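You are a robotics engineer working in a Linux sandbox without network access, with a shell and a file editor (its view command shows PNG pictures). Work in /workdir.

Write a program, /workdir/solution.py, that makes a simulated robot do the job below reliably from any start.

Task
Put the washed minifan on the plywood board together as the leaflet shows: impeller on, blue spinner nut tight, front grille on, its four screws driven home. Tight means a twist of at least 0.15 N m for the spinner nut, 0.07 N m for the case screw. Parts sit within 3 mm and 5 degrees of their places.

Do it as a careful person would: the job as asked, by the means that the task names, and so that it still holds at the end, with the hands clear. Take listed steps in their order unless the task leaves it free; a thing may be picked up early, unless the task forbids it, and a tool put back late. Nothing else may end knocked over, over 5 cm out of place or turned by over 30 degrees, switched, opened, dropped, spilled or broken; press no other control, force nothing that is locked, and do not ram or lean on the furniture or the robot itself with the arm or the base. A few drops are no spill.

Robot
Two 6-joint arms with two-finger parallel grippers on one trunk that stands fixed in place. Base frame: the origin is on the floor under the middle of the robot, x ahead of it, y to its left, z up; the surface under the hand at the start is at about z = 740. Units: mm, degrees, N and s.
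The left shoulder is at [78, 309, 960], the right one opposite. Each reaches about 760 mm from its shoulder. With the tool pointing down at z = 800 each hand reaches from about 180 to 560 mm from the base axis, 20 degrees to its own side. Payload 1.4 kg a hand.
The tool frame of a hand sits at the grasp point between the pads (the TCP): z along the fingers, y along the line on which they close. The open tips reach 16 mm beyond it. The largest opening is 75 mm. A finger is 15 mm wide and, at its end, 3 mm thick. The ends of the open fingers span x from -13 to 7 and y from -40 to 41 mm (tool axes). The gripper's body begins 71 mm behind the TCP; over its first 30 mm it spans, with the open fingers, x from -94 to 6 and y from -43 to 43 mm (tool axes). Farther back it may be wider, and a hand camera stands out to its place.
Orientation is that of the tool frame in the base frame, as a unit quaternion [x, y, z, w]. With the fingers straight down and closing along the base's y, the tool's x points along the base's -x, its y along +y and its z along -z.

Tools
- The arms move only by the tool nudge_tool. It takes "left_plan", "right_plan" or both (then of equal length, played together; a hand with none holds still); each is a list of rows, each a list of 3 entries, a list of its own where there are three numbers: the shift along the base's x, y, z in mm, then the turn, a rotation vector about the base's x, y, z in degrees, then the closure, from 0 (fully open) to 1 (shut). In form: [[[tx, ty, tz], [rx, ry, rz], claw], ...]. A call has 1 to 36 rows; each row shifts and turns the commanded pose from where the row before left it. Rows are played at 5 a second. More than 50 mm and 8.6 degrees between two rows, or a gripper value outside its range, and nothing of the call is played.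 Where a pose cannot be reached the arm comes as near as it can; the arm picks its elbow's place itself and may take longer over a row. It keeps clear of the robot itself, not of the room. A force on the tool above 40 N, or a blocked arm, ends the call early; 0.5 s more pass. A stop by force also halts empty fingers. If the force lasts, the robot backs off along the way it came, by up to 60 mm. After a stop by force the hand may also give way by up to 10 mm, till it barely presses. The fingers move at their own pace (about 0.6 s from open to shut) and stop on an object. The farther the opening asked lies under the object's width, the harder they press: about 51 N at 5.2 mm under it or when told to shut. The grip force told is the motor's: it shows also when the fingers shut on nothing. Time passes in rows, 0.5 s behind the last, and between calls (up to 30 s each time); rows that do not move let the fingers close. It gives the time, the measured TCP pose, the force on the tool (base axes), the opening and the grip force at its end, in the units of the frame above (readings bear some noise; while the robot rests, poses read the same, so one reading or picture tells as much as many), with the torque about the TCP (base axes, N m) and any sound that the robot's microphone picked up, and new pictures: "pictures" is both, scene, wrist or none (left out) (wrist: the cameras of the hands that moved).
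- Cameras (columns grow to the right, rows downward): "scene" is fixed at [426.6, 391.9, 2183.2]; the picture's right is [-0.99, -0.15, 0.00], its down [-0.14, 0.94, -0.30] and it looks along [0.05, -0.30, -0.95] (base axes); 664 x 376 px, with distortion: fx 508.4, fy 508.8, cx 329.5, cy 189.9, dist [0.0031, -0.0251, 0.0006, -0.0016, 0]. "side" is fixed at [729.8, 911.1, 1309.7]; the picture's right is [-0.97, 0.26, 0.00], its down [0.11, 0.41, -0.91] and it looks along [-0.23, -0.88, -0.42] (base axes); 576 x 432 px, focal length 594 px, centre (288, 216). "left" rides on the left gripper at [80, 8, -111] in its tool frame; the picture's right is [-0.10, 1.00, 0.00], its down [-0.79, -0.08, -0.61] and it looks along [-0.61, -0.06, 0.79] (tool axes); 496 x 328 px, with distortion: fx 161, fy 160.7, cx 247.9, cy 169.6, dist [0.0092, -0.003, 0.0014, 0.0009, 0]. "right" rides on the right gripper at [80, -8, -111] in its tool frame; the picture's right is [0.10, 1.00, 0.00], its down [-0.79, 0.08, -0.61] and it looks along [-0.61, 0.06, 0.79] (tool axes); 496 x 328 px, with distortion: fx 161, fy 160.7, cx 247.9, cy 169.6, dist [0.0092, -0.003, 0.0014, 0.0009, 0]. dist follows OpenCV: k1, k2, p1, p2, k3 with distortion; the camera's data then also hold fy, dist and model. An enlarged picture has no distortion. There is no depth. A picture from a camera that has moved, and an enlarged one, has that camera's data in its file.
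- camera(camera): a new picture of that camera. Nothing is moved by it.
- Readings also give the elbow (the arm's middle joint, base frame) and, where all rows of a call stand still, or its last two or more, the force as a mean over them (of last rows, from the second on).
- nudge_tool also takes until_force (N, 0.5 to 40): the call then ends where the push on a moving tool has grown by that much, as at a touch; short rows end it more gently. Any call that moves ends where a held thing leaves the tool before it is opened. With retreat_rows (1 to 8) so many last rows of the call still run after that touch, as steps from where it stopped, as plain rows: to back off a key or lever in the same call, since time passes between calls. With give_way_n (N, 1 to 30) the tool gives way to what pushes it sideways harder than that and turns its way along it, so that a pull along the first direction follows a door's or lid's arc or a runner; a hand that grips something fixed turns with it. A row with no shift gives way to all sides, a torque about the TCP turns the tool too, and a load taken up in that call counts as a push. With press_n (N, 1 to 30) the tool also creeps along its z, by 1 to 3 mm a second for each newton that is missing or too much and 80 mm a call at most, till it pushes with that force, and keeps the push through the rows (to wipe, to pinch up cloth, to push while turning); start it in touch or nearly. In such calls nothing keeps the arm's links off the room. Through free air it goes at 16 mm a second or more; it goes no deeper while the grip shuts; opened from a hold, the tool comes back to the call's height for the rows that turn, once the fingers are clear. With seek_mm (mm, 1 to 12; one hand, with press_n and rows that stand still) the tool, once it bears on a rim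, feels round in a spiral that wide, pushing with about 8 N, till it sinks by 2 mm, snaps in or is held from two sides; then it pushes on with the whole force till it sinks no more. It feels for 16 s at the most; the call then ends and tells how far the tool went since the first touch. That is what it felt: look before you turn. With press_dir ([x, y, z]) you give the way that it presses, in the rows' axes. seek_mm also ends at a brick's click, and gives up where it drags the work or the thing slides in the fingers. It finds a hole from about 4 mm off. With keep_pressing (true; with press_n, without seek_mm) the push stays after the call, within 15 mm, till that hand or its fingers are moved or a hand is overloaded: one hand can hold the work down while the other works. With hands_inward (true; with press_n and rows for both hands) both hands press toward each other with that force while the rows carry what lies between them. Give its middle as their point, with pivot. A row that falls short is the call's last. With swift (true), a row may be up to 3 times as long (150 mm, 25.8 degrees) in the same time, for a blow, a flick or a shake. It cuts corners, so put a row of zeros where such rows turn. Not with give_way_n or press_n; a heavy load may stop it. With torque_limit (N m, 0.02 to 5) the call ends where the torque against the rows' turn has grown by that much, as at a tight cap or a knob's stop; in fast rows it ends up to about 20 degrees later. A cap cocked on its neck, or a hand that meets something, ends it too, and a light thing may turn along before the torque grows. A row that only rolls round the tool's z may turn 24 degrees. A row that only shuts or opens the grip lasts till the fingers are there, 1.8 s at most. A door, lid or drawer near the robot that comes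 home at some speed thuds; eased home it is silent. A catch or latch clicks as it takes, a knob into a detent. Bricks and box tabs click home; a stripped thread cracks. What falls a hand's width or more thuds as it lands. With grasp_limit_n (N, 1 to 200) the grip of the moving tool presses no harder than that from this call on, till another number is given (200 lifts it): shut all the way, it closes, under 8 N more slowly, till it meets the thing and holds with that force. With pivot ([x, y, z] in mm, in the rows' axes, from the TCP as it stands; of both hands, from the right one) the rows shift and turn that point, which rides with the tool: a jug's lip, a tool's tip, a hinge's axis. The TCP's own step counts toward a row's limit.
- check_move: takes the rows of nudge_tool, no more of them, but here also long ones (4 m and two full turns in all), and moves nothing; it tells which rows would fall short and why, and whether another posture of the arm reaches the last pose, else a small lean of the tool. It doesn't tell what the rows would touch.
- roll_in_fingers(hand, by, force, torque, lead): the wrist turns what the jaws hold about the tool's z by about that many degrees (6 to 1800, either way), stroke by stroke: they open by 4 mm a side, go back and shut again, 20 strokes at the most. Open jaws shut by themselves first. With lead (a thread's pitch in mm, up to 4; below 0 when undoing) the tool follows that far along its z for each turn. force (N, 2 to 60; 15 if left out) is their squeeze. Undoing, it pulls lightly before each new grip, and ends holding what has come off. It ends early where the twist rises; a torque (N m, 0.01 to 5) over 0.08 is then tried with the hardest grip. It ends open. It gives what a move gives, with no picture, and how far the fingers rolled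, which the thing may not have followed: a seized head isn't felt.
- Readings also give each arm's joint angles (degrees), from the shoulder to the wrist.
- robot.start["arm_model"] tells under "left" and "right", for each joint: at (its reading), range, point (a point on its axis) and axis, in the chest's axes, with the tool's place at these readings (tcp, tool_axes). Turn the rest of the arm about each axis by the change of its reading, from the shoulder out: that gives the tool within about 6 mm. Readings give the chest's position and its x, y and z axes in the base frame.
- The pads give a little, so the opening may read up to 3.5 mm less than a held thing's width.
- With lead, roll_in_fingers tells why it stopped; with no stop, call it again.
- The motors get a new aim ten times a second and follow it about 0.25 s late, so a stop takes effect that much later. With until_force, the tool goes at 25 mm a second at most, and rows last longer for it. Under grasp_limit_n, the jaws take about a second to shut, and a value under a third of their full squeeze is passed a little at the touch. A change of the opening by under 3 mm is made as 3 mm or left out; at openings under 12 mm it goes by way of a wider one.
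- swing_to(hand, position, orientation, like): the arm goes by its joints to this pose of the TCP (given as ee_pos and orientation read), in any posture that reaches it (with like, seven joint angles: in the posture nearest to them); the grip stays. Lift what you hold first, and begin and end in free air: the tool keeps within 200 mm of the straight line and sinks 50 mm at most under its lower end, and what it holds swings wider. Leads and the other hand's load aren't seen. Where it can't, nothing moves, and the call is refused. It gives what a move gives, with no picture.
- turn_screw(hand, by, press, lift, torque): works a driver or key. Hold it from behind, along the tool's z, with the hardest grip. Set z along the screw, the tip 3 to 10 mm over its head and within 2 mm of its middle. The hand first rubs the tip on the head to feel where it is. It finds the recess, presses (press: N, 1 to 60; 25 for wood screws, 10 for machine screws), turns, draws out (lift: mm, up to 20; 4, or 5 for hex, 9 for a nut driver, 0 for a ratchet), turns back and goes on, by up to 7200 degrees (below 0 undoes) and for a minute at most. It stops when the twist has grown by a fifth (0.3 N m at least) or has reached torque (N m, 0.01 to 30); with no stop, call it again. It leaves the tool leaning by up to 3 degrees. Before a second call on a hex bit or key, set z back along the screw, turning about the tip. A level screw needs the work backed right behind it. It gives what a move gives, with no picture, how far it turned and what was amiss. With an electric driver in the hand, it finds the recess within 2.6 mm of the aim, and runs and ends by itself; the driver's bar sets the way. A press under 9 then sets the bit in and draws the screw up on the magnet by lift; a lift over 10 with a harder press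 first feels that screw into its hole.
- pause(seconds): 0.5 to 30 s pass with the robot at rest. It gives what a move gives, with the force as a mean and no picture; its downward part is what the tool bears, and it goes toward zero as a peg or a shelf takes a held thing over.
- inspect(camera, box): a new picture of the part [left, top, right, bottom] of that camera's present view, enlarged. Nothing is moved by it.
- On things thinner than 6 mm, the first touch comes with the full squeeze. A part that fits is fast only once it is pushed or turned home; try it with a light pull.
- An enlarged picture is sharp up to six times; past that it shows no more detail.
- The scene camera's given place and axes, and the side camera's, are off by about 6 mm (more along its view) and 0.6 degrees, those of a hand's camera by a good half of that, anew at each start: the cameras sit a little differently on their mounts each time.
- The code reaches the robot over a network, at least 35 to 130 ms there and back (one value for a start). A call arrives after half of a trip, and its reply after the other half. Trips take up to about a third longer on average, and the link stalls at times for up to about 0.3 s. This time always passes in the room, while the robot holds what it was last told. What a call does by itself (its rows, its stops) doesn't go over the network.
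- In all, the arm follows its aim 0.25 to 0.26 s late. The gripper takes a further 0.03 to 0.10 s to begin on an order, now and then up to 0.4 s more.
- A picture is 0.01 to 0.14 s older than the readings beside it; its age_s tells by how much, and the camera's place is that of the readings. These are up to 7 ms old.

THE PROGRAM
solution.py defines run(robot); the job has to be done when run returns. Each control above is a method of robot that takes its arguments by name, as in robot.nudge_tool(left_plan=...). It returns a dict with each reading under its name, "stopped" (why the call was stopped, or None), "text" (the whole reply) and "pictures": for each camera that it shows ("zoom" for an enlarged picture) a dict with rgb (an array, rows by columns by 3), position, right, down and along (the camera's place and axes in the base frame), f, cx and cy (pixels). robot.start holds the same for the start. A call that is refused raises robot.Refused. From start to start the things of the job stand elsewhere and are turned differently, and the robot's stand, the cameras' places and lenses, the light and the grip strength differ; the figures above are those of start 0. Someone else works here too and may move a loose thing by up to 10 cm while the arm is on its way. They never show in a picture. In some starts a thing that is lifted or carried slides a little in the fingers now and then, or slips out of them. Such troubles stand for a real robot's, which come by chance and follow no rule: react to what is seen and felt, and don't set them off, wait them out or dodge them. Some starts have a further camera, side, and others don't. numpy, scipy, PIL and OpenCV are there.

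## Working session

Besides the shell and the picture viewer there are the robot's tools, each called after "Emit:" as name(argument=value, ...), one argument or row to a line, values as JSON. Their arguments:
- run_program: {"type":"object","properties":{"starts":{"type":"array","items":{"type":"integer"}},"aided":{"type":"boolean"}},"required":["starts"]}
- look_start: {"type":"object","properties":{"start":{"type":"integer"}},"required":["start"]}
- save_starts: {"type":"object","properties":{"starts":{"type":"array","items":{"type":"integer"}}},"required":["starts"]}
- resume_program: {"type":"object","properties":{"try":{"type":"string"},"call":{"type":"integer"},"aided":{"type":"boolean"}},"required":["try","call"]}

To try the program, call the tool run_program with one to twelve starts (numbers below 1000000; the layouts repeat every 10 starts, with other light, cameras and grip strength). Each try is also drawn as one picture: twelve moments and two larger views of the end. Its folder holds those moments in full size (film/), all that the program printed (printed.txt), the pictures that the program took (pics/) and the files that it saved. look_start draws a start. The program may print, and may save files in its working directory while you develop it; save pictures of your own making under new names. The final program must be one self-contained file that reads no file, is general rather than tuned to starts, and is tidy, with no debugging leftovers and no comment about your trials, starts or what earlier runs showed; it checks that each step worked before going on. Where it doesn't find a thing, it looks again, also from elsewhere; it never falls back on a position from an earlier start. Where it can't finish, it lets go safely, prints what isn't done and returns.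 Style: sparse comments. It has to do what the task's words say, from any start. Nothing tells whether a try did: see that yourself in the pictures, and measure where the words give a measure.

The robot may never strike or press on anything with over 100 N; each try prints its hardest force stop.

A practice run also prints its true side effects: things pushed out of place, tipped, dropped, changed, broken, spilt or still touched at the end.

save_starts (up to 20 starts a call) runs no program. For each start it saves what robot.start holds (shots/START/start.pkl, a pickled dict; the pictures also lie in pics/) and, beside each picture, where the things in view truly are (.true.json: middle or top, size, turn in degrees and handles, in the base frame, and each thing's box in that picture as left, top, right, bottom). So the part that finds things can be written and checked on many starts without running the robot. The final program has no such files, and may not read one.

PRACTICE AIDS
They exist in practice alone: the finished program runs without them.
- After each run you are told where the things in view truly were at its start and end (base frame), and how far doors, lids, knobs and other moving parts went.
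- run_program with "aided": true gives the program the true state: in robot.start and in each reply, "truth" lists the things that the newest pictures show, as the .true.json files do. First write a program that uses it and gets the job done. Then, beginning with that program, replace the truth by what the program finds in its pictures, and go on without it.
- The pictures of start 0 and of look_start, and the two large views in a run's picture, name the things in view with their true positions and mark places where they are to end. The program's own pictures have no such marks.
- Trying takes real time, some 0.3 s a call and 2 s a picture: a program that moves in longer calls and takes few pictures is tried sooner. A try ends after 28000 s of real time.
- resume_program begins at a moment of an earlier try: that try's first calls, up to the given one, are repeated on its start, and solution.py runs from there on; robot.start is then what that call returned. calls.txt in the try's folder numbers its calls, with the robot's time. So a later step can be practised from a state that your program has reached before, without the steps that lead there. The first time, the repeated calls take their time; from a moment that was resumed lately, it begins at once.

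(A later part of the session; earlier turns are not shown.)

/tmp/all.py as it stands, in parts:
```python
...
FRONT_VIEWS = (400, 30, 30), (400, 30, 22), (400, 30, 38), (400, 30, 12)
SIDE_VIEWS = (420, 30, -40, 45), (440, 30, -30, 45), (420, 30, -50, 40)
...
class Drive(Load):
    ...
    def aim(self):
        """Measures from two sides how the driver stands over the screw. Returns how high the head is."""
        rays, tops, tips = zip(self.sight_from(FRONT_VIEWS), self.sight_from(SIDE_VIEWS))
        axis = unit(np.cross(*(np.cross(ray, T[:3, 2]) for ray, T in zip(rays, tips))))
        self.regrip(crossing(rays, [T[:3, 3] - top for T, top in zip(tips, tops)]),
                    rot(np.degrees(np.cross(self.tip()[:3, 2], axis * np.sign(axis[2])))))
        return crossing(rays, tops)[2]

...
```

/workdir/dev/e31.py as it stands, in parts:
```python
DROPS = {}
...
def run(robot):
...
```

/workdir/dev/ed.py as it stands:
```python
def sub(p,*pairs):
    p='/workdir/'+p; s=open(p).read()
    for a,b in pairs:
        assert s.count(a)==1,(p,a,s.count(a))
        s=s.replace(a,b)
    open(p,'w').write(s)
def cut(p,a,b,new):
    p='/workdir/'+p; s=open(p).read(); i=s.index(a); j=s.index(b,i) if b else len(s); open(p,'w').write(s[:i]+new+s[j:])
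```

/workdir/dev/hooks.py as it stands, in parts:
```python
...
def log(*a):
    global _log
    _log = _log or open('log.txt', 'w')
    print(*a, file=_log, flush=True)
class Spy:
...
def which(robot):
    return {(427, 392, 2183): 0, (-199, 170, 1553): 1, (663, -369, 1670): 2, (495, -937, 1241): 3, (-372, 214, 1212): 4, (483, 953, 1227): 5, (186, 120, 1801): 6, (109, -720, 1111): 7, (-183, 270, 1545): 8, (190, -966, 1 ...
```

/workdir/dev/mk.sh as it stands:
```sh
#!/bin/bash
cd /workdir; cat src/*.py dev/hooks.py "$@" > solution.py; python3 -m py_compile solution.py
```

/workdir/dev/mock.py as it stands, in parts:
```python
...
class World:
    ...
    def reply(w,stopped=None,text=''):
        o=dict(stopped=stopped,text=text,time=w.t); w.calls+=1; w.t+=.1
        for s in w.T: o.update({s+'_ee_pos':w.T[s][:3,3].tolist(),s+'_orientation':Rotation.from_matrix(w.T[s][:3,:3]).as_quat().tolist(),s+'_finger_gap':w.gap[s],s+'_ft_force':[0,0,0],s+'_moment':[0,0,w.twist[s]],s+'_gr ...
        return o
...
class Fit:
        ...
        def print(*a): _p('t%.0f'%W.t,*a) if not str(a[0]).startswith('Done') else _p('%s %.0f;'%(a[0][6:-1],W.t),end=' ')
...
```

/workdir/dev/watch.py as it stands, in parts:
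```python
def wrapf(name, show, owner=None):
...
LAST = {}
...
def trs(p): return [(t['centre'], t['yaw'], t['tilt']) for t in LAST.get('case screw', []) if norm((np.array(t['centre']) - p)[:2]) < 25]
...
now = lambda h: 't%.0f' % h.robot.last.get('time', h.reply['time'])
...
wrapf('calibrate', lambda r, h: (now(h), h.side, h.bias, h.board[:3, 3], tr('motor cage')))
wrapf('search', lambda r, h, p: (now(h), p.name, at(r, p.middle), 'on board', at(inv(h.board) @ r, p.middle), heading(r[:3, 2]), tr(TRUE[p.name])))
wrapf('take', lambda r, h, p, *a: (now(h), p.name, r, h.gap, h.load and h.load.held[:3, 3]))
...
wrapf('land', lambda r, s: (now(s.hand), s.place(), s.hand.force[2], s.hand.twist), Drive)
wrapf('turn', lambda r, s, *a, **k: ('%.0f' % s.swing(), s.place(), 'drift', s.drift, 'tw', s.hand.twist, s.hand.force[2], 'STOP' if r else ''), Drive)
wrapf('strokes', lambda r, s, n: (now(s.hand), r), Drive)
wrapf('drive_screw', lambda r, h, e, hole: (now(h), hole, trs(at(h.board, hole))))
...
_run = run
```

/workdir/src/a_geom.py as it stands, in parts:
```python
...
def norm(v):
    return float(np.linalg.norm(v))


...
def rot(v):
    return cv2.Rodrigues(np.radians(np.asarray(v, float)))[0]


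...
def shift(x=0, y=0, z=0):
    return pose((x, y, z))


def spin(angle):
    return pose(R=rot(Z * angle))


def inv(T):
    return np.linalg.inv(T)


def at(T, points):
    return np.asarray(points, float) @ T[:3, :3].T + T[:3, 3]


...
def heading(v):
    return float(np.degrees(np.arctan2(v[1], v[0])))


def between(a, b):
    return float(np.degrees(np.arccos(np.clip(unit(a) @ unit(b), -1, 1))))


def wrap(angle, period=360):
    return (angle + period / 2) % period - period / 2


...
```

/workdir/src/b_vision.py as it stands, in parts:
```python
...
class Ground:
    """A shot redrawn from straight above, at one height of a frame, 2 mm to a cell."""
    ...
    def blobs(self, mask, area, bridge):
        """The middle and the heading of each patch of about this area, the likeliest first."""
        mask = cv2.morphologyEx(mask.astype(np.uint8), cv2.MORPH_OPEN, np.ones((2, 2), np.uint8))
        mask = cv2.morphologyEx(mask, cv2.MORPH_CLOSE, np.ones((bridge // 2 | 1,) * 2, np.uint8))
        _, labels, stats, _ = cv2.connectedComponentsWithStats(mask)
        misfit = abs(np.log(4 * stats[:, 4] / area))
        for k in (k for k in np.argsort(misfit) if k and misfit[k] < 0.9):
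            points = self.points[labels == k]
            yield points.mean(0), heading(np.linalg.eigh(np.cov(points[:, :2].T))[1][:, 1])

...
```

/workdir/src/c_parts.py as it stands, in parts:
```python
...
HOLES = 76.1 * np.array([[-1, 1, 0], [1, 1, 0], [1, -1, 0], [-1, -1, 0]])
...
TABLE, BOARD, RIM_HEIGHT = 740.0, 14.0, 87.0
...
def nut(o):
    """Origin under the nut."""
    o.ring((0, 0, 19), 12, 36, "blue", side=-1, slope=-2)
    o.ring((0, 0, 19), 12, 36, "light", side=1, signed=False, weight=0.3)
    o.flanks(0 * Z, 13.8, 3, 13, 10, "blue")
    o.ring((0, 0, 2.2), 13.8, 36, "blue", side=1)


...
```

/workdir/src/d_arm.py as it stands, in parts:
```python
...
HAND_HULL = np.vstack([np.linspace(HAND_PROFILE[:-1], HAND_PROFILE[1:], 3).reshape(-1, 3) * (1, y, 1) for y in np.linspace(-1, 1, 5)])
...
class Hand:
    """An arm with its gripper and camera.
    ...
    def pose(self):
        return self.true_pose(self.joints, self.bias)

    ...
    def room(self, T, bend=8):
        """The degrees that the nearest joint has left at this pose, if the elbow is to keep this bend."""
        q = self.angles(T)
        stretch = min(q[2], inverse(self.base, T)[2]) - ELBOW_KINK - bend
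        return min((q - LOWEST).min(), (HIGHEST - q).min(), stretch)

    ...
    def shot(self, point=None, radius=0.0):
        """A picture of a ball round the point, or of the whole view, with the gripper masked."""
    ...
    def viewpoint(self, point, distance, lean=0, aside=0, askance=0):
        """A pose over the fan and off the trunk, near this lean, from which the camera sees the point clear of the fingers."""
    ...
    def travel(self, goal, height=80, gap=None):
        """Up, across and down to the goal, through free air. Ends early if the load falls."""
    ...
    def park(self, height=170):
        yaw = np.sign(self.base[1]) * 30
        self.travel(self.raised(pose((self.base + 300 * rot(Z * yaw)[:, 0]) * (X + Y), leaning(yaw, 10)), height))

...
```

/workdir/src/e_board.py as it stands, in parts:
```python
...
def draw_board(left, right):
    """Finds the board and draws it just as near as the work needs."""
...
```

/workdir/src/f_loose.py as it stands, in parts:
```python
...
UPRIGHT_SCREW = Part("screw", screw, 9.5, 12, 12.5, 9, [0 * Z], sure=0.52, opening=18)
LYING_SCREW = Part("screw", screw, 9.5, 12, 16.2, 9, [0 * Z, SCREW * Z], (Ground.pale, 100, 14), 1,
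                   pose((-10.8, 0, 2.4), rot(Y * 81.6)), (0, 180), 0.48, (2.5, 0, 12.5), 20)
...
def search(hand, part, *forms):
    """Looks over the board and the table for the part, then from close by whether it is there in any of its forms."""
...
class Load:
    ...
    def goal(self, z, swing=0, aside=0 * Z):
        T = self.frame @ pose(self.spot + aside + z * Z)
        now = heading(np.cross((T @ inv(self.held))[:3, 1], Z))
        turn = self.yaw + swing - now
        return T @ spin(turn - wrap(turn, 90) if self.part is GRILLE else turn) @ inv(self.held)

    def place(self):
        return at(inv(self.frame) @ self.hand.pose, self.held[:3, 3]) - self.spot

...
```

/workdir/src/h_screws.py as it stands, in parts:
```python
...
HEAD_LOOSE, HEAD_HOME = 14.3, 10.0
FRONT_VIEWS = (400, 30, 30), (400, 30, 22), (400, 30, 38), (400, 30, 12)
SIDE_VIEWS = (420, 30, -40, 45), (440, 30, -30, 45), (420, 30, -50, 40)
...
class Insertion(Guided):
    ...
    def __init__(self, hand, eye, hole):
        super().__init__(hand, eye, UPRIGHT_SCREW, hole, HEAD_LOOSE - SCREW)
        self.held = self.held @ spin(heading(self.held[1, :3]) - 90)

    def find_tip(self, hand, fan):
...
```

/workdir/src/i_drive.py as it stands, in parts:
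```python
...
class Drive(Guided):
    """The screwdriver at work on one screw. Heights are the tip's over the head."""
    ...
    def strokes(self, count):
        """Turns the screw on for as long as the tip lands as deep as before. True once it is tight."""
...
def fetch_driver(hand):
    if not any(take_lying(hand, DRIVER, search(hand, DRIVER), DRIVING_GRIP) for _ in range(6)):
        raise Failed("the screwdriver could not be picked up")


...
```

```bash
cd /workdir; cat dev/mock.py | sed -n 1,144p; grep "hands near" /tmp/m1.txt /tmp/m2.txt | awk '{print $0}' | sort -k4 -n | head -20
```

```text
import sys,glob,pickle,json,time,traceback
for f in sorted(glob.glob('/workdir/src/*.py')): exec(compile(open(f).read(),f,'exec'))
np.set_printoptions(precision=1,suppress=True,linewidth=170)
class Refused(Exception): pass
class Thing:
    def __init__(s,part,T): s.part,s.T,s.hand,s.on,s.turns=part,T,None,None,0
class World:
    Refused=Refused
    def __init__(w,n,slip=0,catch=0,blind=0,seed=0,verbose=False):
        w.start=pickle.load(open(f'/workdir/shots/{n}/start.pkl','rb')); w.rng=np.random.default_rng(seed); w.slip,w.catch,w.blind,w.v=slip,catch,blind,verbose
        th={}
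        for f in glob.glob(f'/workdir/shots/{n}/pics/*.true.json'):
            for t in json.load(open(f))['things']: th[t['name']]=t
        c=th['cross screwdriver']; w.board=pose((*c['centre'][:2],841),rot(Z*(c['yaw']-90)))@shift(-325,11); w.board0=w.board
        loc=lambda name:at(inv(w.board),th[name]['centre'])*(1,1,0)-87*Z
        w.things=[Thing(IMPELLER,pose(loc('fan impeller'))),Thing(NUT,pose(loc('spinner nut'))),Thing(GRILLE,pose(loc('front grille'))@GRILLE.rest),
                  Thing(DRIVER,pose(loc('cross screwdriver')-55*Y)@spin(-90)@DRIVER.rest)]+[Thing(UPRIGHT_SCREW,pose(h+(STANDING-SCREW)*Z)) for h in HOLDERS]
        w.imp,w.nut,w.gr,w.dr=w.things[:4]; w.screws=w.things[4:]; w.dr0=w.board@w.dr.T
        for s in w.screws: s.on='holder'
        w.T,w.gap,w.base,w.mount,w.held,w.twist={},{},{},{},{},{}
        for s in('left','right'):
            h=Hand(w,s); w.T[s],w.gap[s],w.base[s],w.mount[s],w.held[s],w.twist[s]=h.reading,75,h.base,h.mount,None,0
        w.t=0; w.calls=0; w.pics=0; w.caught=False
    def where(w,t): return w.T[t.hand]@t.T if t.hand else w.board@t.T
    def reply(w,stopped=None,text=''):
        o=dict(stopped=stopped,text=text,time=w.t); w.calls+=1; w.t+=.1
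        for s in w.T: o.update({s+'_ee_pos':w.T[s][:3,3].tolist(),s+'_orientation':Rotation.from_matrix(w.T[s][:3,:3]).as_quat().tolist(),s+'_finger_gap':w.gap[s],s+'_ft_force':[0,0,0],s+'_moment':[0,0,w.twist[s]],s+'_grasp_force':0,s+'_joint angles':[0]*7})
        return o
    def short(w,s,T):
        q=inverse(w.base[s],T)
        if norm(offset(forward(w.base[s],q),T))>1.5 or (q<LOWEST-2).any() or (q>HIGHEST+2).any(): return 'limit %s'%q
        p=at(T,HAND_HULL)
        if ((p[:,0]<np.where(p[:,2]<850,165,110))&(abs(p[:,1])<420)&(p[:,2]<1040)).any(): return 'trunk %s'%p[p[:,0].argmin()]
    def check_move(w,**k):
        (name,rows),=k.items(); s=name[:-5]; T=w.T[s]; assert 1<=len(rows)<=36
        if sum(norm(r[0]) for r in rows)>4000 or sum(norm(r[1]) for r in rows)>720: raise Refused('long')
        for a,b,c in rows:
            T=pose(T[:3,3]+a,rot(b)@T[:3,:3])
            if w.short(s,T): return w.reply(text='fall short')
        return w.reply()
    def say(w,*a):
        if w.v: print('  t%.0f'%w.t,*a)
    def drop(w,s,fell=False):
        t=w.held[s]; w.held[s]=None; w.twist[s]=0
        if t=='peg': return
        T=inv(w.board)@w.where(t); t.hand=None; p=T[:3,3]; yaw=heading(T[:3,0])
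        if t in(w.imp,w.nut,w.gr) and norm(p[:2])<4 and not fell:
            t.on='fan'; t.T=shift(z={w.imp:IMPELLER_SEAT,w.nut:max(NUT_START-t.turns,NUT_SEAT),w.gr:0}[t])@spin(yaw)
        elif t in w.screws and not fell and T[2,2]>.95 and np.linalg.norm((HOLES-p)[:,:2],axis=1).min()<3:
            t.on='hole'; t.T=pose(HOLES[np.linalg.norm((HOLES-p)[:,:2],axis=1).argmin()]+(HEAD_LOOSE-SCREW)*Z)
            if w.rng.random()<w.catch/2: t.T=shift(4,1,4)@t.T
        elif t in w.screws and not fell and T[2,2]>.95 and np.linalg.norm((HOLDERS-p)[:,:2],axis=1).min()<3: t.on='holder'; t.T=pose(p*(1,1,0)+(STANDING-70-SCREW)*Z)
        else:
            part=(LYING_SCREW if (w.rng.random()<.7 if fell else T[2,2]<.9) else UPRIGHT_SCREW) if t in w.screws else t.part; t.on=None; m=at(T,part.middle)
            if fell:
                m=m+w.rng.normal(0,15,3); m[:2]=unit(m[:2])*max(norm(m[:2]),215 if t is w.gr else 135 if t in w.screws else 180)
            if len(part.turns)==2: yaw=w.rng.uniform(0,360) if fell else heading(T[:3,2])
            if not fell and abs(m[2]+87-at(part.rest,part.middle)[2])>6: print('   !! released in the air',part.name,m)
            t.T=pose((m[0],m[1],-87-14*(abs(m[:2])>BOARD_SIZE/2).any()))@spin(yaw)@pose(-at(part.rest,part.middle)*X)@part.rest
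        w.say('fell' if fell else 'released',t.part.name,t.on,t.T[:3,3])
    def nudge_tool(w,swift=False,torque_limit=None,grasp_limit_n=None,**k):
        (name,rows),=k.items(); s=name[:-5]; json.dumps(rows,allow_nan=False); assert 1<=len(rows)<=36
        for a,b,c in rows:
            if norm(a)>50*(1+2*swift) or norm(b)>8.6*(1+2*swift) or not 0<=c<=1: traceback.print_stack(limit=5); raise Refused('row %s'%[a,b,c])
        w.t+=.5; tw0=w.twist[s]
        for a,b,c in rows:
            w.t+=.2; old=w.T[s]; cmd=getattr(w,'cmd'+s,old); cmd=pose(cmd[:3,3]+a,rot(b)@cmd[:3,:3]); why=w.short(s,cmd)
            if why:
                print('   !! short',s,why,[f.name for f in traceback.extract_stack()[-7:-2]]); setattr(w,'cmd'+s,old); return w.reply(text='out of reach')
            setattr(w,'cmd'+s,cmd); w.T[s]=cmd; t=w.held[s]
            o='left' if s=='right' else 'right'; d=np.linalg.norm(at(cmd,np.vstack([HAND_HULL,[0,0,15]]))[:,None]-at(w.T[o],np.vstack([HAND_HULL,[0,0,15]])),axis=2).min()
            if d<60: print('   !! hands near',int(d),[f.name for f in traceback.extract_stack()[-7:-2]])
            if t=='peg': w.board=w.board@drawn((cmd[:3,3]-old[:3,3])@w.board[:3,:3]*(X+Y))
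            elif t:
                p=at(inv(w.board),w.where(t)[:3,3]); floor=-1e3; sc=None
                if t is w.dr:
                    for x in w.screws:
                        if norm((x.T[:3,3]-p)[:2])<(8 if getattr(w,'inrec',0) else 3): sc=x; floor=x.T[2,3]+SCREW-1.5
                elif t in w.screws:
                    if np.linalg.norm((HOLES-p)[:,:2],axis=1).min()<8: floor=HEAD_LOOSE-SCREW+8*w.caught
                elif norm(p[:2])<8: floor={w.imp:IMPELLER_SEAT+39*w.caught,w.nut:max(NUT_START-t.turns,NUT_SEAT)+4*w.caught,w.gr:5*w.caught}[t]
                touch=p[2]<floor; w.inrec=touch
                if touch: w.T[s]=shift(z=floor-p[2])@cmd
                if touch and sc: w.T[s]=pose(w.board[:3,:3]@((sc.T[:3,3]-p)*(X+Y)))@w.T[s]
                if p[2]>floor+6: w.caught=w.rng.random()<w.catch and t.on!='fan'
                x=sc if sc else t if t is w.nut else None; w.twist[s]=0
                if touch and x:
                    x.turns-=b[2]/360; full=5.5 if x is w.nut else 4.3/.7; w.twist[s]=min(max(x.turns-full,0)*360*.01,.5)
                    if sc: sc.T[2,3]=max(HEAD_LOOSE-.7*x.turns,HEAD_HOME)-SCREW
                    if torque_limit and w.twist[s]-tw0>torque_limit: setattr(w,'cmd'+s,w.T[s]); return w.reply('torque')
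                if not touch and t.fall is not None and norm(a)>4 and p[2]>-70:
                    t.fall-=1
                    if t.fall<0: w.drop(s,True); w.gap[s]=0; return w.reply('what it held has left the tool')
            want=75*(1-c)
            if t:
                if want>w.gap[s]+1: w.drop(s); w.gap[s]=want
            else:
                if want<w.gap[s]-1:
                    q=at(inv(cmd)@w.board,PEG-6*Z)
                    if norm(q-(0,0,10))<10 and want<17: w.held[s]='peg'; want=17
                    for x in w.things:
                        q=at(inv(cmd)@w.where(x),x.part.grip)
                        if not x.hand and abs(q[1])<5 and norm(q-(0,0,10))<12 and want<x.part.width<w.gap[s]:
                            x.T=inv(cmd)@w.where(x); x.hand=s; w.held[s]=x; want=x.part.width-1.5; w.caught=False
                            x.fall=w.rng.integers(2,25) if w.rng.random()<w.slip and x.on!='fan' else None
                            if x.on!='fan': w.say('grasped',x.part.name,q)
                w.gap[s]=want
        return w.reply()
    def inspect(w,camera,box):
        P=w.start['pictures'][camera]; C=w.T[camera]@w.mount[camera]; w.pics+=1; w.t+=.25
        assert 0<=box[0]<box[2]<=496 and 0<=box[1]<box[3]<=328,box
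        k=496/(box[2]-box[0]); im=np.zeros((int((box[3]-box[1])*k),496,3),np.uint8); im[:]=(190,150,100)
        d=dict(rgb=im,position=C[:3,3],right=C[:3,0],down=C[:3,1],along=C[:3,2],f=P['f']*k,cx=(P['cx']-box[0])*k,cy=(P['cy']-box[1])*k); sh=Shot(d)
        def paint(T,r,z0,z1,col):
            p=at(T,[q+z*Z for q in circle(r) for z in(z0,z1)])
            if sh.local(p)[:,2].min()>10: cv2.fillConvexPoly(im,cv2.convexHull(np.clip(sh.pixel(p),-3e3,3e3).astype(np.int32)),col)
        paint(w.board,90,-50,0,(220,200,30)); paint(w.where(w.gr),105,5,15,(220,200,30)); paint(w.where(w.imp),52,15,25,(220,220,220)); paint(w.where(w.nut),14,0,19,(20,60,200)); paint(w.where(w.dr),16,127,190,(30,30,30))
        for s in w.screws: paint(w.where(s),3.2,0,18,(150,150,150))
        o=w.reply(); o['pictures']=dict(zoom=d); return o
Hand.pushing=lambda s,T,p,f:pose(f/3)@T
class Fit:
    def __init__(s,shot,model,guess,doubt,tries=4):
        assert doubt.shape==(6,6) and np.isfinite(doubt).all(); w=W
        c={cage:[w.board] if w.gr.on!='fan' else [],holders:[w.board],open_fingers:[guess],grille:[w.where(w.gr)],impeller:[w.where(w.imp)],nut:[w.where(w.nut)],driver_tip:[w.where(w.dr)],screwdriver:[w.where(w.dr)],
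           head_on_ear:[w.where(x) for x in w.screws if x.on=='hole'],screw:[w.where(x) for x in w.screws],shank:[w.where(x) for x in w.screws],screw_in_holder:[w.where(x) for x in w.screws if x.on=='holder']}[model]
        s.pose,s.score,s.count,s.information=guess,.2,len(Edges(shot,model,guess).points),np.linalg.inv(spread(.5,.2))
        for T in c:
            a=offset(T,guess)[5]
            if model in(cage,grille): T=T@spin(a-wrap(a,90))
            elif model is not holders:
                for _ in range(3): T=T@spin(offset(T,guess)[5])
            x=offset(guess,T)
            if x@np.linalg.inv(doubt+spread(.5,.5))@x<20 and w.rng.random()>=w.blind:
                s.pose,s.count=T,len(Edges(shot,model,T).points); s.score=.9 if s.count>8 else 0
        if s.score<.5 or s.count<30: w.say('fit',model.__name__,s.score,s.count)
if __name__=='__main__':
    kw=eval('dict(%s)'%(sys.argv[2] if len(sys.argv)>2 else ''))
    for n in eval(sys.argv[1]):
        t0=time.time(); print('== start',n); W=World(n%20,**dict(dict(seed=n),**kw)); _p=print
        def print(*a): _p('t%.0f'%W.t,*a) if not str(a[0]).startswith('Done') else _p('%s %.0f;'%(a[0][6:-1],W.t),end=' ')
        try: run(W)
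        except Exception: traceback.print_exc()
        print=_p
        print('\n  sim %.0f s, %d calls, %d pics, cpu %.0f'%(W.t,W.calls,W.pics,time.time()-t0),'board',offset(W.board0,W.board),'driver',at(inv(W.dr0)@W.where(W.dr),DRIVER.middle)-DRIVER.middle,[round(float(t.T[2,3]),1) for t in W.things],flush=True)
/tmp/m1.txt:t1001    !! hands near 44 ['run_down', 'aim', 'sight_from', 'look_from', 'travel']
/tmp/m1.txt:t1001    !! hands near 44 ['run_down', 'aim', 'sight_from', 'look_from', 'travel']
/tmp/m1.txt:t1001    !! hands near 49 ['run_down', 'aim', 'sight_from', 'look_from', 'travel']
/tmp/m1.txt:t1001    !! hands near 50 ['run_down', 'aim', 'sight_from', 'look_from', 'travel']
/tmp/m1.txt:t1001    !! hands near 51 ['run_down', 'aim', 'sight_from', 'look_from', 'travel']
/tmp/m1.txt:t1002    !! hands near 39 ['run_down', 'aim', 'sight_from', 'look_from', 'travel']
/tmp/m1.txt:t1002    !! hands near 40 ['run_down', 'aim', 'sight_from', 'look_from', 'travel']
/tmp/m1.txt:t1002    !! hands near 53 ['run_down', 'aim', 'sight_from', 'look_from', 'travel']
/tmp/m1.txt:t1003    !! hands near 41 ['run_down', 'aim', 'sight_from', 'look_from', 'travel']
/tmp/m1.txt:t1003    !! hands near 54 ['run_down', 'aim', 'sight_from', 'look_from', 'travel']
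/tmp/m1.txt:t1004    !! hands near 40 ['run_down', 'aim', 'sight_from', 'look_from', 'travel']
/tmp/m1.txt:t1004    !! hands near 45 ['run_down', 'aim', 'sight_from', 'look_from', 'travel']
/tmp/m1.txt:t1004    !! hands near 52 ['run_down', 'aim', 'sight_from', 'look_from', 'travel']
/tmp/m1.txt:t1005    !! hands near 44 ['run_down', 'aim', 'sight_from', 'look_from', 'travel']
/tmp/m1.txt:t1005    !! hands near 49 ['run_down', 'aim', 'sight_from', 'look_from', 'travel']
/tmp/m1.txt:t1005    !! hands near 50 ['run_down', 'aim', 'sight_from', 'look_from', 'travel']
/tmp/m1.txt:t1007    !! hands near 40 ['run_down', 'aim', 'sight_from', 'look_from', 'travel']
/tmp/m1.txt:t1007    !! hands near 41 ['run_down', 'aim', 'sight_from', 'look_from', 'travel']
/tmp/m1.txt:t1007    !! hands near 45 ['run_down', 'aim', 'sight_from', 'look_from', 'travel']
/tmp/m1.txt:t1007    !! hands near 52 ['run_down', 'aim', 'sight_from', 'look_from', 'travel']
```

```bash
cd /workdir; cat > dev/t60.py <<'E'
import sys
sys.argv=['x']
exec(open('/workdir/dev/mock.py').read().split("if __name__")[0])
YAW=[-136,-135,-79,-94,-133,-135,-107,-104,-136,-100]
import re
for n in range(10):
    W=World(n); l,r=Hand(W,'left'),Hand(W,'right'); _p=print
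    draw_board(l,r); l.fan=r.fan=grille; l.board=r.board
    W.gr.on='fan'; W.gr.T=np.eye(4)
    fetch_driver(r)
    for hole in HOLES:
        d=Drive(r,l,hole); r.load=d; T=d.goal(18,45); out=[]
        hull=np.vstack([at(T,HAND_HULL),at(T@d.held,[z*Z for z in range(0,206,15)])])
        for v in (FRONT_VIEWS[0],SIDE_VIEWS[0]):
            V=l.viewpoint(at(l.board,hole+40*Z),*v)
            if V is None: out.append(None); continue
            e=at(V,np.vstack([HAND_HULL,[[0,40,16],[0,-40,16]]])); D=np.linalg.norm(e[:,None]-hull,axis=2); i,j=np.unravel_index(D.argmin(),D.shape)
            ray=at(l.board,hole+15*Z)-(V@l.mount)[:3,3]
            out.append('d %3.0f lean %2.0f ray az %4.0f el %3.0f dist %3.0f'%(D.min(),between(V[:3,2],-Z),heading(ray),between(ray,-Z),norm(ray))+' %s %s'%(at(inv(V),e[i]).round(),at(inv(T),hull[j]).round()))
        print(n,at(r.board,hole)[:2].round(),'yaw %.0f'%(d.yaw+45),*out)
E
OMP_NUM_THREADS=1 python3 dev/t60.py 2>&1 | grep -v "hands near"
```

```text
0 [606. -85.] yaw 66 d 130 lean 45 ray az   -5 el  58 dist 413 [-105.   -0.  -58.] [-105.   50.  -58.] d 243 lean 50 ray az  -75 el  63 dist 431 [-105.  -50.  -58.] [-105.   50.  -58.]
0 [ 496. -191.] yaw 59 d 106 lean 45 ray az  -20 el  56 dist 392 [-105.    0.  -58.] [-105.   50.  -58.] d 249 lean 50 ray az  -88 el  63 dist 431 [-105.  -50.  -58.] [-105.   50.  -58.]
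0 [391. -82.] yaw 78 d  24 lean 30 ray az  -25 el  36 dist 375 [-52. -24. -33.] [-105.   50.  -58.] d 196 lean 35 ray az  -89 el  48 dist 436 [-105.  -50.  -58.] [-105.  -50.  -58.]
0 [500.  24.] yaw 81 d  88 lean 35 ray az   -2 el  48 dist 416 [-105.    0.  -58.] [-105.   50.  -58.] d 203 lean 35 ray az  -72 el  48 dist 436 [-105.  -50.  -58.] [-105.    0.  -58.]
1 [619. -60.] yaw 68 d 130 lean 45 ray az   -3 el  58 dist 413 [-105.   -0.  -58.] [-105.   50.  -58.] d 243 lean 50 ray az  -73 el  63 dist 431 [-105.  -50.  -58.] [-105.   50.  -58.]
1 [ 512. -169.] yaw 61 d 116 lean 45 ray az  -17 el  57 dist 401 [-105.   -0.  -58.] [-105.   50.  -58.] d 249 lean 50 ray az  -86 el  63 dist 431 [-105.  -50.  -58.] [-105.   50.  -58.]
1 [404. -62.] yaw 80 d  28 lean 30 ray az  -21 el  37 dist 379 [-52. -24. -33.] [-105.   50.  -58.] d 197 lean 35 ray az  -86 el  48 dist 436 [-105.  -50.  -58.] [-105.  -50.  -58.]
1 [511.  47.] yaw 83 d  88 lean 35 ray az    1 el  48 dist 416 [-105.    0.  -58.] [-105.   50.  -58.] d 203 lean 35 ray az  -69 el  48 dist 436 [-105.  -50.  -58.] [-105.    0.  -58.]
2 [547.  62.] yaw 82 d  88 lean 35 ray az    4 el  48 dist 416 [-105.    0.  -58.] [-105.   50.  -58.] d 219 lean 40 ray az  -66 el  53 dist 434 [-105.  -50.  -58.] [-105.   25.  -58.]
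2 [576. -88.] yaw 67 d 130 lean 45 ray az   -7 el  58 dist 413 [-105.   -0.  -58.] [-105.   50.  -58.] d 246 lean 50 ray az  -77 el  63 dist 431 [-105.  -50.  -58.] [-105.   50.  -58.]
2 [ 427. -117.] yaw 72 d  50 lean 35 ray az  -23 el  43 dist 378 [-105.  -25.  -58.] [-105.   50.  -58.] d 220 lean 40 ray az  -89 el  53 dist 434 [-105.  -50.  -58.] [-105.  -25.  -58.]
2 [398.  33.] yaw 90 d  12 lean 30 ray az  -11 el  35 dist 370 [-52. -25. -33.] [-105.   50.  -58.] d 175 lean 30 ray az  -78 el  44 dist 438 [-105.  -50.  -58.] [-105.  -50.  -58.]
3 [570.  29.] yaw 78 d  88 lean 35 ray az    2 el  48 dist 416 [-105.   -0.  -58.] [-105.   50.  -58.] d 218 lean 40 ray az  -68 el  53 dist 434 [-105.  -50.  -58.] [-105.   25.  -58.]
3 [ 560. -123.] yaw 65 d 129 lean 45 ray az  -10 el  58 dist 413 [-105.    0.  -58.] [-105.   50.  -58.] d 246 lean 50 ray az  -80 el  63 dist 431 [-105.  -50.  -58.] [-105.   50.  -58.]
3 [ 408. -113.] yaw 73 d  40 lean 35 ray az  -26 el  41 dist 368 [-75. -35. -55.] [-105.   50.  -58.] d 219 lean 40 ray az  -90 el  53 dist 434 [-105.  -50.  -58.] [-105.  -25.  -58.]
3 [418.  39.] yaw 88 d  28 lean 30 ray az   -8 el  37 dist 380 [-52. -12. -33.] [-105.   50.  -58.] d 178 lean 30 ray az  -76 el  44 dist 438 [-105.  -50.  -58.] [-105.  -50.  -58.]
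4 [596. -15.] yaw 73 d 107 lean 40 ray az   -0 el  53 dist 414 [-105.    0.  -58.] [-105.   50.  -58.] d 231 lean 45 ray az  -70 el  58 dist 433 [-105.  -50.  -58.] [-105.   50.  -58.]
4 [ 491. -125.] yaw 67 d  90 lean 40 ray az  -16 el  51 dist 399 [-105.    0.  -58.] [-105.   50.  -58.] d 237 lean 45 ray az  -85 el  58 dist 433 [-105.  -50.  -58.] [-105.   25.  -58.]
4 [380. -21.] yaw 86 d  17 lean 30 ray az  -21 el  34 dist 365 [-52. -24. -33.] [-105.   50.  -58.] d 173 lean 30 ray az  -85 el  44 dist 438 [-105.  -50.  -58.] [-105.  -50.  -58.]
4 [485.  90.] yaw 88 d  73 lean 30 ray az    4 el  44 dist 418 [-105.    0.  -58.] [-105.   50.  -58.] d 203 lean 35 ray az  -66 el  48 dist 436 [-105.  -50.  -58.] [-105.   -0.  -58.]
5 [606. -94.] yaw 66 d 130 lean 45 ray az   -6 el  58 dist 413 [-105.   -0.  -58.] [-105.   50.  -58.] d 243 lean 50 ray az  -76 el  63 dist 431 [-105.  -50.  -58.] [-105.   50.  -58.]
5 [ 498. -201.] yaw 58 d 108 lean 45 ray az  -20 el  56 dist 394 [-105.   -0.  -58.] [-105.   50.  -58.] d 248 lean 50 ray az  -89 el  63 dist 431 [-105.  -50.  -58.] [-105.   50.  -58.]
5 [391. -92.] yaw 77 d  31 lean 35 ray az  -28 el  39 dist 358 [-75. -35. -55.] [-105.   50.  -58.] d 196 lean 35 ray az  -90 el  48 dist 436 [-105.  -50.  -58.] [-105.  -50.  -58.]
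5 [499.  15.] yaw 81 d  87 lean 35 ray az   -3 el  48 dist 415 [-105.    0.  -58.] [-105.   50.  -58.] d 203 lean 35 ray az  -73 el  48 dist 436 [-105.  -50.  -58.] [-105.    0.  -58.]
6 [595.  -8.] yaw 74 d 108 lean 40 ray az    0 el  53 dist 414 [-105.   -0.  -58.] [-105.   50.  -58.] d 231 lean 45 ray az  -70 el  58 dist 433 [-105.  -50.  -58.] [-105.   50.  -58.]
6 [ 549. -154.] yaw 62 d 130 lean 45 ray az  -13 el  58 dist 413 [-105.    0.  -58.] [-105.   50.  -58.] d 246 lean 50 ray az  -83 el  63 dist 431 [-105.  -50.  -58.] [-105.   50.  -58.]
6 [ 404. -108.] yaw 74 d  38 lean 35 ray az  -26 el  41 dist 365 [-75. -35. -55.] [-105.   50.  -58.] d 219 lean 40 ray az  -90 el  53 dist 434 [-105.  -50.  -58.] [-105.  -25.  -58.]
6 [450.  37.] yaw 86 d  57 lean 30 ray az   -4 el  41 dist 399 [-52. -12. -33.] [-105.   50.  -58.] d 182 lean 30 ray az  -74 el  44 dist 438 [-105.  -50.  -58.] [-105.  -50.  -58.]
7 [594. -19.] yaw 73 d 108 lean 40 ray az   -1 el  53 dist 414 [-105.    0.  -58.] [-105.   50.  -58.] d 231 lean 45 ray az  -71 el  58 dist 433 [-105.  -50.  -58.] [-105.   50.  -58.]
7 [ 558. -166.] yaw 60 d 130 lean 45 ray az  -13 el  58 dist 413 [-105.   -0.  -58.] [-105.   50.  -58.] d 245 lean 50 ray az  -83 el  63 dist 431 [-105.  -50.  -58.] [-105.   50.  -58.]
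7 [ 410. -130.] yaw 71 d  44 lean 35 ray az  -27 el  42 dist 371 [-75. -35. -55.] [-105.   50.  -58.] d 220 lean 40 ray az  -91 el  53 dist 434 [-105.  -50.  -58.] [-105.  -25.  -58.]
7 [446.  18.] yaw 84 d  55 lean 30 ray az   -7 el  40 dist 398 [-52. -12. -33.] [-105.   50.  -58.] d 201 lean 35 ray az  -76 el  48 dist 436 [-105.  -50.  -58.] [-105.  -25.  -58.]
8 [607. -33.] yaw 71 d 111 lean 40 ray az   -1 el  53 dist 414 [-105.    0.  -58.] [-105.   50.  -58.] d 230 lean 45 ray az  -71 el  58 dist 433 [-105.  -50.  -58.] [-105.   50.  -58.]
8 [ 498. -140.] yaw 65 d 100 lean 40 ray az  -16 el  52 dist 405 [-105.    0.  -58.] [-105.   50.  -58.] d 237 lean 45 ray az  -85 el  58 dist 433 [-105.  -50.  -58.] [-105.   50.  -58.]
8 [392. -31.] yaw 84 d  21 lean 30 ray az  -20 el  35 dist 371 [-52. -25. -33.] [-105.   50.  -58.] d 176 lean 30 ray az  -85 el  44 dist 438 [-105.  -50.  -58.] [-105.  -50.  -58.]
8 [500.  76.] yaw 85 d  76 lean 30 ray az    3 el  44 dist 418 [-105.    0.  -58.] [-105.   50.  -58.] d 205 lean 35 ray az  -67 el  48 dist 436 [-105.  -50.  -58.] [-105.   -0.  -58.]
9 [608. -35.] yaw 71 d 108 lean 40 ray az   -1 el  53 dist 414 [-105.   -0.  -58.] [-105.   50.  -58.] d 229 lean 45 ray az  -71 el  58 dist 433 [-105.  -50.  -58.] [-105.   50.  -58.]
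9 [ 582. -185.] yaw 57 d 149 lean 50 ray az  -13 el  63 dist 411 [  0. -40.  16.] [  6.  50. -70.] d 257 lean 55 ray az  -83 el  68 dist 429 [-105.  -50.  -58.] [-105.   50.  -58.]
9 [ 432. -158.] yaw 66 d  52 lean 40 ray az  -26 el  47 dist 366 [-105.  -25.  -58.] [-105.   50.  -58.] d 238 lean 45 ray az  -91 el  58 dist 433 [-105.  -50.  -58.] [-105.    0.  -58.]
9 [459.  -8.] yaw 81 d  64 lean 30 ray az   -8 el  42 dist 407 [-105.    0.  -58.] [-105.   50.  -58.] d 201 lean 35 ray az  -78 el  48 dist 436 [-105.  -50.  -58.] [-105.  -25.  -58.]
```

```bash
cd /workdir; cat > dev/t60.py <<'E'
import sys
VIEWS=eval(sys.argv[1]); sys.argv=['x']
exec(open('/workdir/dev/mock.py').read().split("if __name__")[0])
for n in (0,2,4,5,9):
    W=World(n); l,r=Hand(W,'left'),Hand(W,'right'); _p=print
    draw_board(l,r); l.fan=r.fan=grille; l.board=r.board
    W.gr.on='fan'; W.gr.T=np.eye(4)
    fetch_driver(r)
    for hole in HOLES:
        d=Drive(r,l,hole); r.load=d; T=d.goal(18,45); out=[]
        hull=np.vstack([at(T,HAND_HULL),at(T@d.held,[z*Z for z in range(0,206,15)])])
        for v in VIEWS:
            V=l.viewpoint(at(l.board,hole+40*Z),*v)
            if V is None: out.append(None); continue
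            e=at(V,np.vstack([HAND_HULL,[[0,40,16],[0,-40,16]]])); D=np.linalg.norm(e[:,None]-hull,axis=2); i,j=np.unravel_index(D.argmin(),D.shape)
            ray=at(l.board,hole+15*Z)-(V@l.mount)[:3,3]
            out.append('| d %3.0f lean %2.0f az %4.0f el %3.0f dist %3.0f room %2.0f'%(D.min(),between(V[:3,2],-Z),heading(ray),between(ray,-Z),norm(ray),l.room(V)))
        print(n,at(r.board,hole)[:2].round(),*out)
E
OMP_NUM_THREADS=1 python3 dev/t60.py "[(400,30,30,25),(400,30,25,35),(400,30,20,45)]" 2>&1 | grep -v "hands near"
```

```text
0 [606. -85.] | d 122 lean 45 az   -5 el  58 dist 413 room  5 | d 138 lean 45 az  -10 el  58 dist 413 room  7 | d 164 lean 45 az  -15 el  58 dist 413 room  9
0 [ 496. -191.] | d 102 lean 45 az  -20 el  56 dist 392 room  8 | d 131 lean 45 az  -24 el  57 dist 401 room 10 | d 167 lean 45 az  -28 el  58 dist 412 room 10
0 [391. -82.] | d  75 lean 35 az  -27 el  39 dist 357 room  7 | d 107 lean 35 az  -32 el  41 dist 365 room  7 | d 135 lean 35 az  -37 el  42 dist 374 room  7
0 [500.  24.] | d  87 lean 40 az   -2 el  51 dist 398 room  6 | d 115 lean 40 az   -8 el  52 dist 400 room  5 | d 149 lean 40 az  -13 el  52 dist 404 room  5
2 [547.  62.] | d 103 lean 40 az    4 el  53 dist 414 room  4 | d 124 lean 40 az   -1 el  53 dist 414 room  4 | d 154 lean 40 az   -6 el  53 dist 414 room  4
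2 [576. -88.] | d 123 lean 45 az   -7 el  58 dist 413 room  8 | d 139 lean 45 az  -12 el  58 dist 413 room  9 | d 151 lean 40 az  -17 el  53 dist 414 room  2
2 [ 427. -117.] | d  70 lean 40 az  -24 el  46 dist 359 room 12 | d 104 lean 35 az  -28 el  44 dist 385 room  2 | d 142 lean 35 az  -32 el  45 dist 394 room  2
2 [398.  33.] | d  61 lean 35 az  -12 el  38 dist 349 room  7 | d  87 lean 35 az  -19 el  38 dist 353 room  7 | d 115 lean 35 az  -25 el  40 dist 360 room  7
4 [596. -15.] | d 122 lean 45 az   -0 el  58 dist 413 room  9 | d 122 lean 40 az   -5 el  53 dist 414 room  3 | d 151 lean 40 az  -10 el  53 dist 414 room  4
4 [ 491. -125.] | d  90 lean 40 az  -16 el  51 dist 399 room  3 | d 120 lean 40 az  -20 el  52 dist 406 room  5 | d 157 lean 40 az  -25 el  53 dist 414 room  5
4 [380. -21.] | d  67 lean 35 az  -23 el  37 dist 345 room  9 | d  95 lean 35 az  -29 el  38 dist 352 room  9 | d 125 lean 35 az  -35 el  40 dist 361 room  9
4 [485.  90.] | d  74 lean 40 az    4 el  50 dist 387 room  5 | d 101 lean 40 az   -1 el  50 dist 386 room  5 | d 135 lean 40 az   -7 el  50 dist 388 room  5
5 [606. -94.] | d 122 lean 45 az   -6 el  58 dist 413 room  4 | d 137 lean 45 az  -11 el  58 dist 413 room  7 | d 163 lean 45 az  -16 el  58 dist 413 room  9
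5 [ 498. -201.] | d 103 lean 45 az  -20 el  56 dist 394 room  7 | d 132 lean 45 az  -25 el  57 dist 403 room  9 | d 167 lean 45 az  -29 el  58 dist 413 room  9
5 [391. -92.] | d  75 lean 35 az  -28 el  39 dist 358 room  6 | d 108 lean 35 az  -33 el  41 dist 366 room  7 | d 136 lean 35 az  -38 el  42 dist 375 room  7
5 [499.  15.] | d  87 lean 40 az   -3 el  51 dist 397 room  6 | d 115 lean 40 az   -9 el  51 dist 399 room  6 | d 150 lean 40 az  -14 el  52 dist 404 room  5
9 [608. -35.] | d 122 lean 45 az   -1 el  58 dist 413 room  8 | d 137 lean 45 az   -6 el  58 dist 413 room  9 | d 150 lean 40 az  -11 el  53 dist 414 room  3
9 [ 582. -185.] | d 143 lean 50 az  -13 el  63 dist 411 room  9 | d 155 lean 50 az  -18 el  63 dist 411 room 12 | d 162 lean 45 az  -23 el  58 dist 413 room  4
9 [ 432. -158.] | d  73 lean 40 az  -26 el  47 dist 366 room  8 | d 110 lean 40 az  -31 el  49 dist 376 room  9 | d 149 lean 40 az  -35 el  50 dist 386 room  9
9 [459.  -8.] | d  68 lean 35 az   -9 el  44 dist 388 room  2 | d  99 lean 35 az  -14 el  45 dist 392 room  2 | d 136 lean 35 az  -19 el  46 dist 397 room  2
```

```bash
cd /workdir; python3 - <<'E'
exec(open('dev/ed.py').read())
sub('src/h_screws.py',("FRONT_VIEWS = (400, 30, 30), (400, 30, 22), (400, 30, 38), (400, 30, 12)","FRONT_VIEWS = (400, 30, 30, 35), (400, 30, 20, 35), (400, 30, 40, 35)"))
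sub('dev/watch.py',("lambda r, h, p: (now(h), p.name, at(r","lambda r, h, p, *f: (now(h), p.name, at(r"),
 ("'drift', s.drift, 'tw', s.hand.twist, s.hand.force[2], 'STOP' if r else '')","'leads', s.leads, 'tip %.2f' % (s.hand.moment @ s.hand.pose[:3, 1]), 'tw', s.hand.twist, s.hand.force[2], s.hand.gap, s.hand.reply[s.hand.side + '_grasp_force'])"),
 ("wrapf('strokes'","""def rel(s):
    c = (LAST.get('motor cage') or LAST.get('front grille'))[0]; y = heading(s.hand.board[:3, 0]); B = pose((*c['centre'][:2], 841), rot(Z * (y + wrap(c['yaw'] - y, 90))))
    return [(at(inv(B), t['centre']) - s.hole, t['yaw'], t['tilt']) for t in LAST.get('case screw', []) if norm((at(inv(B), t['centre']) - s.hole)[:2]) < 25]
wrapf('find_tip', lambda r, s, h, fan: (h.side, r and (r[0], r[1][:3, 3] - s.spot, r[1][:3, 2]), 'arm', s.place(), 'TRUE', rel(s)), Insertion)
wrapf('correct', lambda r, s, *a: ('%.2f' % r, s.place(), s.held[:3, 3], s.held[:3, 2]), Guided)
wrapf('hover', lambda r, s, *a: (now(s.hand), s.place()), Insertion)
wrapf('set_in', lambda r, s: (now(s.hand), r, s.hole[:2], s.place(), s.hand.force, s.hand.shot() and rel(s)), Insertion)
wrapf('stand_screw', lambda r, h, e, hole: (now(h), r, h.shot() and trs(at(h.board, hole))))
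wrapf('strokes'"""))
E
sed -e 's/^LIMIT = .*/LIMIT = [1000]/' dev/e31.py | python3 -c "
import sys
s=sys.stdin.read()
s=s[:s.index('def run(robot):')]+'''def run(robot):
    global put_impeller, put_nut, return_board, return_driver
    robot = Spy(robot); n = which(robot); log('START', n)
    put_impeller = lambda h: h.park(); put_nut = calibrate
    full = Drive.run_down
    def short(s):
        if norm(s.hole - HOLES[n % 4]) < 1: return full(s)
        s.hand.travel(s.goal(18, 45), -RIM_HEIGHT); s.aim(); s.strokes(2)
    Drive.run_down = short
    if n == 10: DROPS.update({'screw': [0.1, None, 0.25, None, None, None]})
    if n == 13: DROPS.update({'screw': [0.1, 0.2, 0.25]})
    _run(robot)
'''
open('dev/e32.py','w').write(s)"
dev/mk.sh dev/watch.py dev/e32.py; sed -i 's/if d<60: print/if d<50: print/' dev/mock.py; OMP_NUM_THREADS=1 python3 dev/mock.py "[2]" | tail -5; OMP_NUM_THREADS=1 python3 dev/mock.py "[4,13]" "slip=.3,catch=.3,blind=.1" | tail -12
```

```text
== start 2
board in reach 39; impeller on 76; spinner nut tight 277; grille on 312; screws in 454; screws driven home 1804; left hand empty 1804; left hand clear 1805; right hand empty 1819; screwdriver back 1855; board back 1876; right hand clear 1881; 
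  sim 1881 s, 1289 calls, 291 pics, cpu 31 board [-1.  1.  0.  0.  0. -0.] driver [-0.  -1.  -0.8] [-41.0, -11.0, 0.0, -80.0, -8.5, -8.5, -8.5, -8.5]
t530    !! short right limit [ 38.9  47.3  66.9  90.7  -4.3 114.4] ['run', 'succeeds', 'empty', 'lay', 'travel']
t531    !! short right limit [ 40.8  42.8  74.   86.3  -4.4 123.5] ['run', 'succeeds', 'empty', 'lay', 'travel']
t532    !! short right limit [ 38.9  46.5  63.6  90.9  -4.2 114.4] ['run', 'succeeds', 'empty', 'lay', 'travel']
t532 Not done: right hand empty (the right arm was stopped on its way: out of reach).
screwdriver back 532; t533    !! released in the air screw [ 105.8 -110.4   27.2]
board back 558; right hand clear 563; 
  sim 563 s, 377 calls, 86 pics, cpu 12 board [-1.1  0.7  0.   0.   0.   0. ] driver [-0.  -1.1 -0.8] [-41.0, -11.0, 0.0, -80.0, -76.9, -76.9, -84.6, -76.9]
== start 13
board in reach 50; impeller on 124; spinner nut tight 509; grille on 582; t726 Not done: screws in (the screw was not found).
t726 Not done: screws driven home.
left hand empty 726; left hand clear 727; right hand empty 727; screwdriver back 727; board back 750; right hand clear 756; 
  sim 756 s, 515 calls, 129 pics, cpu 15 board [-1.1  0.7  0.   0.   0.   0. ] driver [-0.  -1.1 -0.9] [-41.0, -11.0, 0.0, -80.0, -87.0, -0.2, -4.2, -87.0]
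```

```bash
cd /workdir; (OMP_NUM_THREADS=1 python3 dev/mock.py "[4]" "slip=.3,catch=.3,blind=.1,verbose=True" > /tmp/m1.txt & OMP_NUM_THREADS=1 python3 dev/mock.py "[13]" "slip=.3,catch=.3,blind=.1,verbose=True" > /tmp/m2.txt; wait); sed -n '/grille on/,$p' /tmp/m1.txt | cut -c1-200 | head -50; sed -n '/grille on/,$p' /tmp/m2.txt | cut -c1-200 | head -70
```

```text
grille on 462; t474   t474 grasped screw [ 5.   0.2 16.2]
t489   t489 fit shank 0.9 22
t494   t494 fit shank 0.9 21
t499   t499 fit shank 0.9 21
t504   t504 fit shank 0.9 21
t518    !! short right limit [ 40.7  44.7  77.4  84.5  -4.2 123.5] ['put_screws', 'put_screw', 'stand_screw', 'lay', 'travel']
t519    !! short right limit [ 37.3  51.8  58.9  94.2  -5.  113. ] ['put_screws', 'put_screw', 'stand_screw', 'lay', 'travel']
t522    !! short right limit [ 40.7  44.   76.3  86.3  -4.2 123.5] ['put_screws', 'put_screw', 'stand_screw', 'lay', 'travel']
t523    !! short right limit [ 38.9  47.3  66.9  90.7  -4.3 114.4] ['put_screws', 'put_screw', 'stand_screw', 'lay', 'travel']
t524    !! short right limit [ 40.8  42.8  74.   86.3  -4.4 123.5] ['put_screws', 'put_screw', 'stand_screw', 'lay', 'travel']
t525    !! short right limit [ 38.9  46.5  63.6  90.9  -4.2 114.4] ['put_screws', 'put_screw', 'stand_screw', 'lay', 'travel']
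t525 Not done: screws in (the right arm was stopped on its way: out of reach).
t525 Not done: screws driven home.
left hand empty 525; left hand clear 526; t527    !! short right limit [ 40.7  44.   76.3  86.3  -4.2 123.5] ['run', 'succeeds', 'empty', 'lay', 'travel']
t528    !! short right limit [ 38.9  47.3  66.9  90.7  -4.3 114.4] ['run', 'succeeds', 'empty', 'lay', 'travel']
t529    !! short right limit [ 40.7  44.   76.3  86.3  -4.2 123.5] ['run', 'succeeds', 'empty', 'lay', 'travel']
t530    !! short right limit [ 38.9  47.3  66.9  90.7  -4.3 114.4] ['run', 'succeeds', 'empty', 'lay', 'travel']
t531    !! short right limit [ 40.8  42.8  74.   86.3  -4.4 123.5] ['run', 'succeeds', 'empty', 'lay', 'travel']
t532    !! short right limit [ 38.9  46.5  63.6  90.9  -4.2 114.4] ['run', 'succeeds', 'empty', 'lay', 'travel']
t532 Not done: right hand empty (the right arm was stopped on its way: out of reach).
screwdriver back 532; t533    !! released in the air screw [ 105.8 -110.4   27.2]
t533   t533 released screw None [ 104.5 -119.7  -84.6]
board back 558; right hand clear 563; 
  sim 563 s, 377 calls, 86 pics, cpu 12 board [-1.1  0.7  0.   0.   0.   0. ] driver [-0.  -1.1 -0.8] [-41.0, -11.0, 0.0, -80.0, -76.9, -76.9, -84.6, -76.9]
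grille on 582; t594   t594 grasped screw [ 5.1  0.2 16.1]
t604   t604 fit grille 0.2 107
t609   t609 fit shank 0.9 22
t614   t614 fit shank 0.9 22
t618   t618 released screw hole [-76.1  76.1  -4.2]
t632   t632 grasped screw [ 2.8  0.1 16.6]
t636   t636 fell screw None [150.6  -6.7 -87. ]
t648   t648 grasped screw [ 2.8  0.1 16.6]
t653   t653 fell screw None [135.    2.1 -87. ]
t665   t665 grasped screw [ 2.8  0.1 16.6]
t681   t681 fit shank 0.9 27
t681   t681 fit shank 0.9 26
t685   t685 released screw hole [80.1 77.1 -0.2]
t696   t696 fit screw_in_holder 0.2 94
t700   t700 fit screw_in_holder 0.2 96
t703   t703 fit screw_in_holder 0.2 94
t706   t706 fit screw_in_holder 0.2 96
t726 Not done: screws in (the screw was not found).
t726 Not done: screws driven home.
left hand empty 726; left hand clear 727; right hand empty 727; screwdriver back 727; board back 750; right hand clear 756; 
  sim 756 s, 515 calls, 129 pics, cpu 15 board [-1.1  0.7  0.   0.   0.   0. ] driver [-0.  -1.1 -0.9] [-41.0, -11.0, 0.0, -80.0, -87.0, -0.2, -4.2, -87.0]
```

```bash
cd /workdir; python3 - <<'E'
exec(open('dev/ed.py').read())
sub('src/h_screws.py',("""        self.held = self.held @ spin(heading(self.held[1, :3]) - 90)
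""","""        along_pads = spin(heading(self.held[1, :3]) - 90)
        self.held, self.source = self.held @ along_pads, self.source @ along_pads
"""))
E
cat > dev/t61.py <<'E'
import sys
exec(open('/workdir/dev/mock.py').read().split("if __name__")[0])
W=World(13,verbose=True); l,r=Hand(W,'left'),Hand(W,'right')
draw_board(l,r); l.fan=r.fan=grille; W.gr.on='fan'; W.gr.T=np.eye(4); W.imp.T=shift(z=-41); W.nut.T=shift(z=-11)
W.screws[0].T=shift(150.6,-6.7,-87); W.screws[1].T=shift(135,2.1,-87)
for s,h in zip(W.screws[2:],HOLES): s.T=pose(h-4*Z)
_b=Ground.blobs
def b(s,mask,area,bridge):
    m=cv2.morphologyEx(mask.astype(np.uint8),cv2.MORPH_OPEN,np.ones((2,2),np.uint8)); m2=cv2.morphologyEx(m,cv2.MORPH_CLOSE,np.ones((7,7),np.uint8))
    print([cv2.connectedComponentsWithStats(x)[2][1:,4]*4 for x in (mask.astype(np.uint8),m,m2)]); return _b(s,mask,area,bridge)
Ground.blobs=b
print(search(r,LYING_SCREW,UPRIGHT_SCREW))
E
OMP_NUM_THREADS=1 python3 dev/t61.py 2>&1 | tail -20
```

```text
[array([2436,  124,  136], dtype=int32), array([2436,  124,  132], dtype=int32), array([2448,  284], dtype=int32)]
[array([592, 156, 164], dtype=int32), array([572, 152, 164], dtype=int32), array([572, 412], dtype=int32)]
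[array([1124,  232], dtype=int32), array([1120,  104,  120], dtype=int32), array([1132,  236], dtype=int32)]
  t57 fit screw 0.2 53
  t57 fit screw 0.2 53
[[   0.5   -0.8    0.   482.8]
 [   0.8    0.5    0.  -177. ]
 [   0.     0.     1.   754. ]
 [   0.     0.     0.     1. ]]
```

```bash
cd /workdir; sed -i 's/misfit\[k\] < 0.9/misfit[k] < 1.2/' src/b_vision.py; dev/mk.sh dev/watch.py dev/e32.py; cp -r src old/src_034
```

```text
(no output)
```

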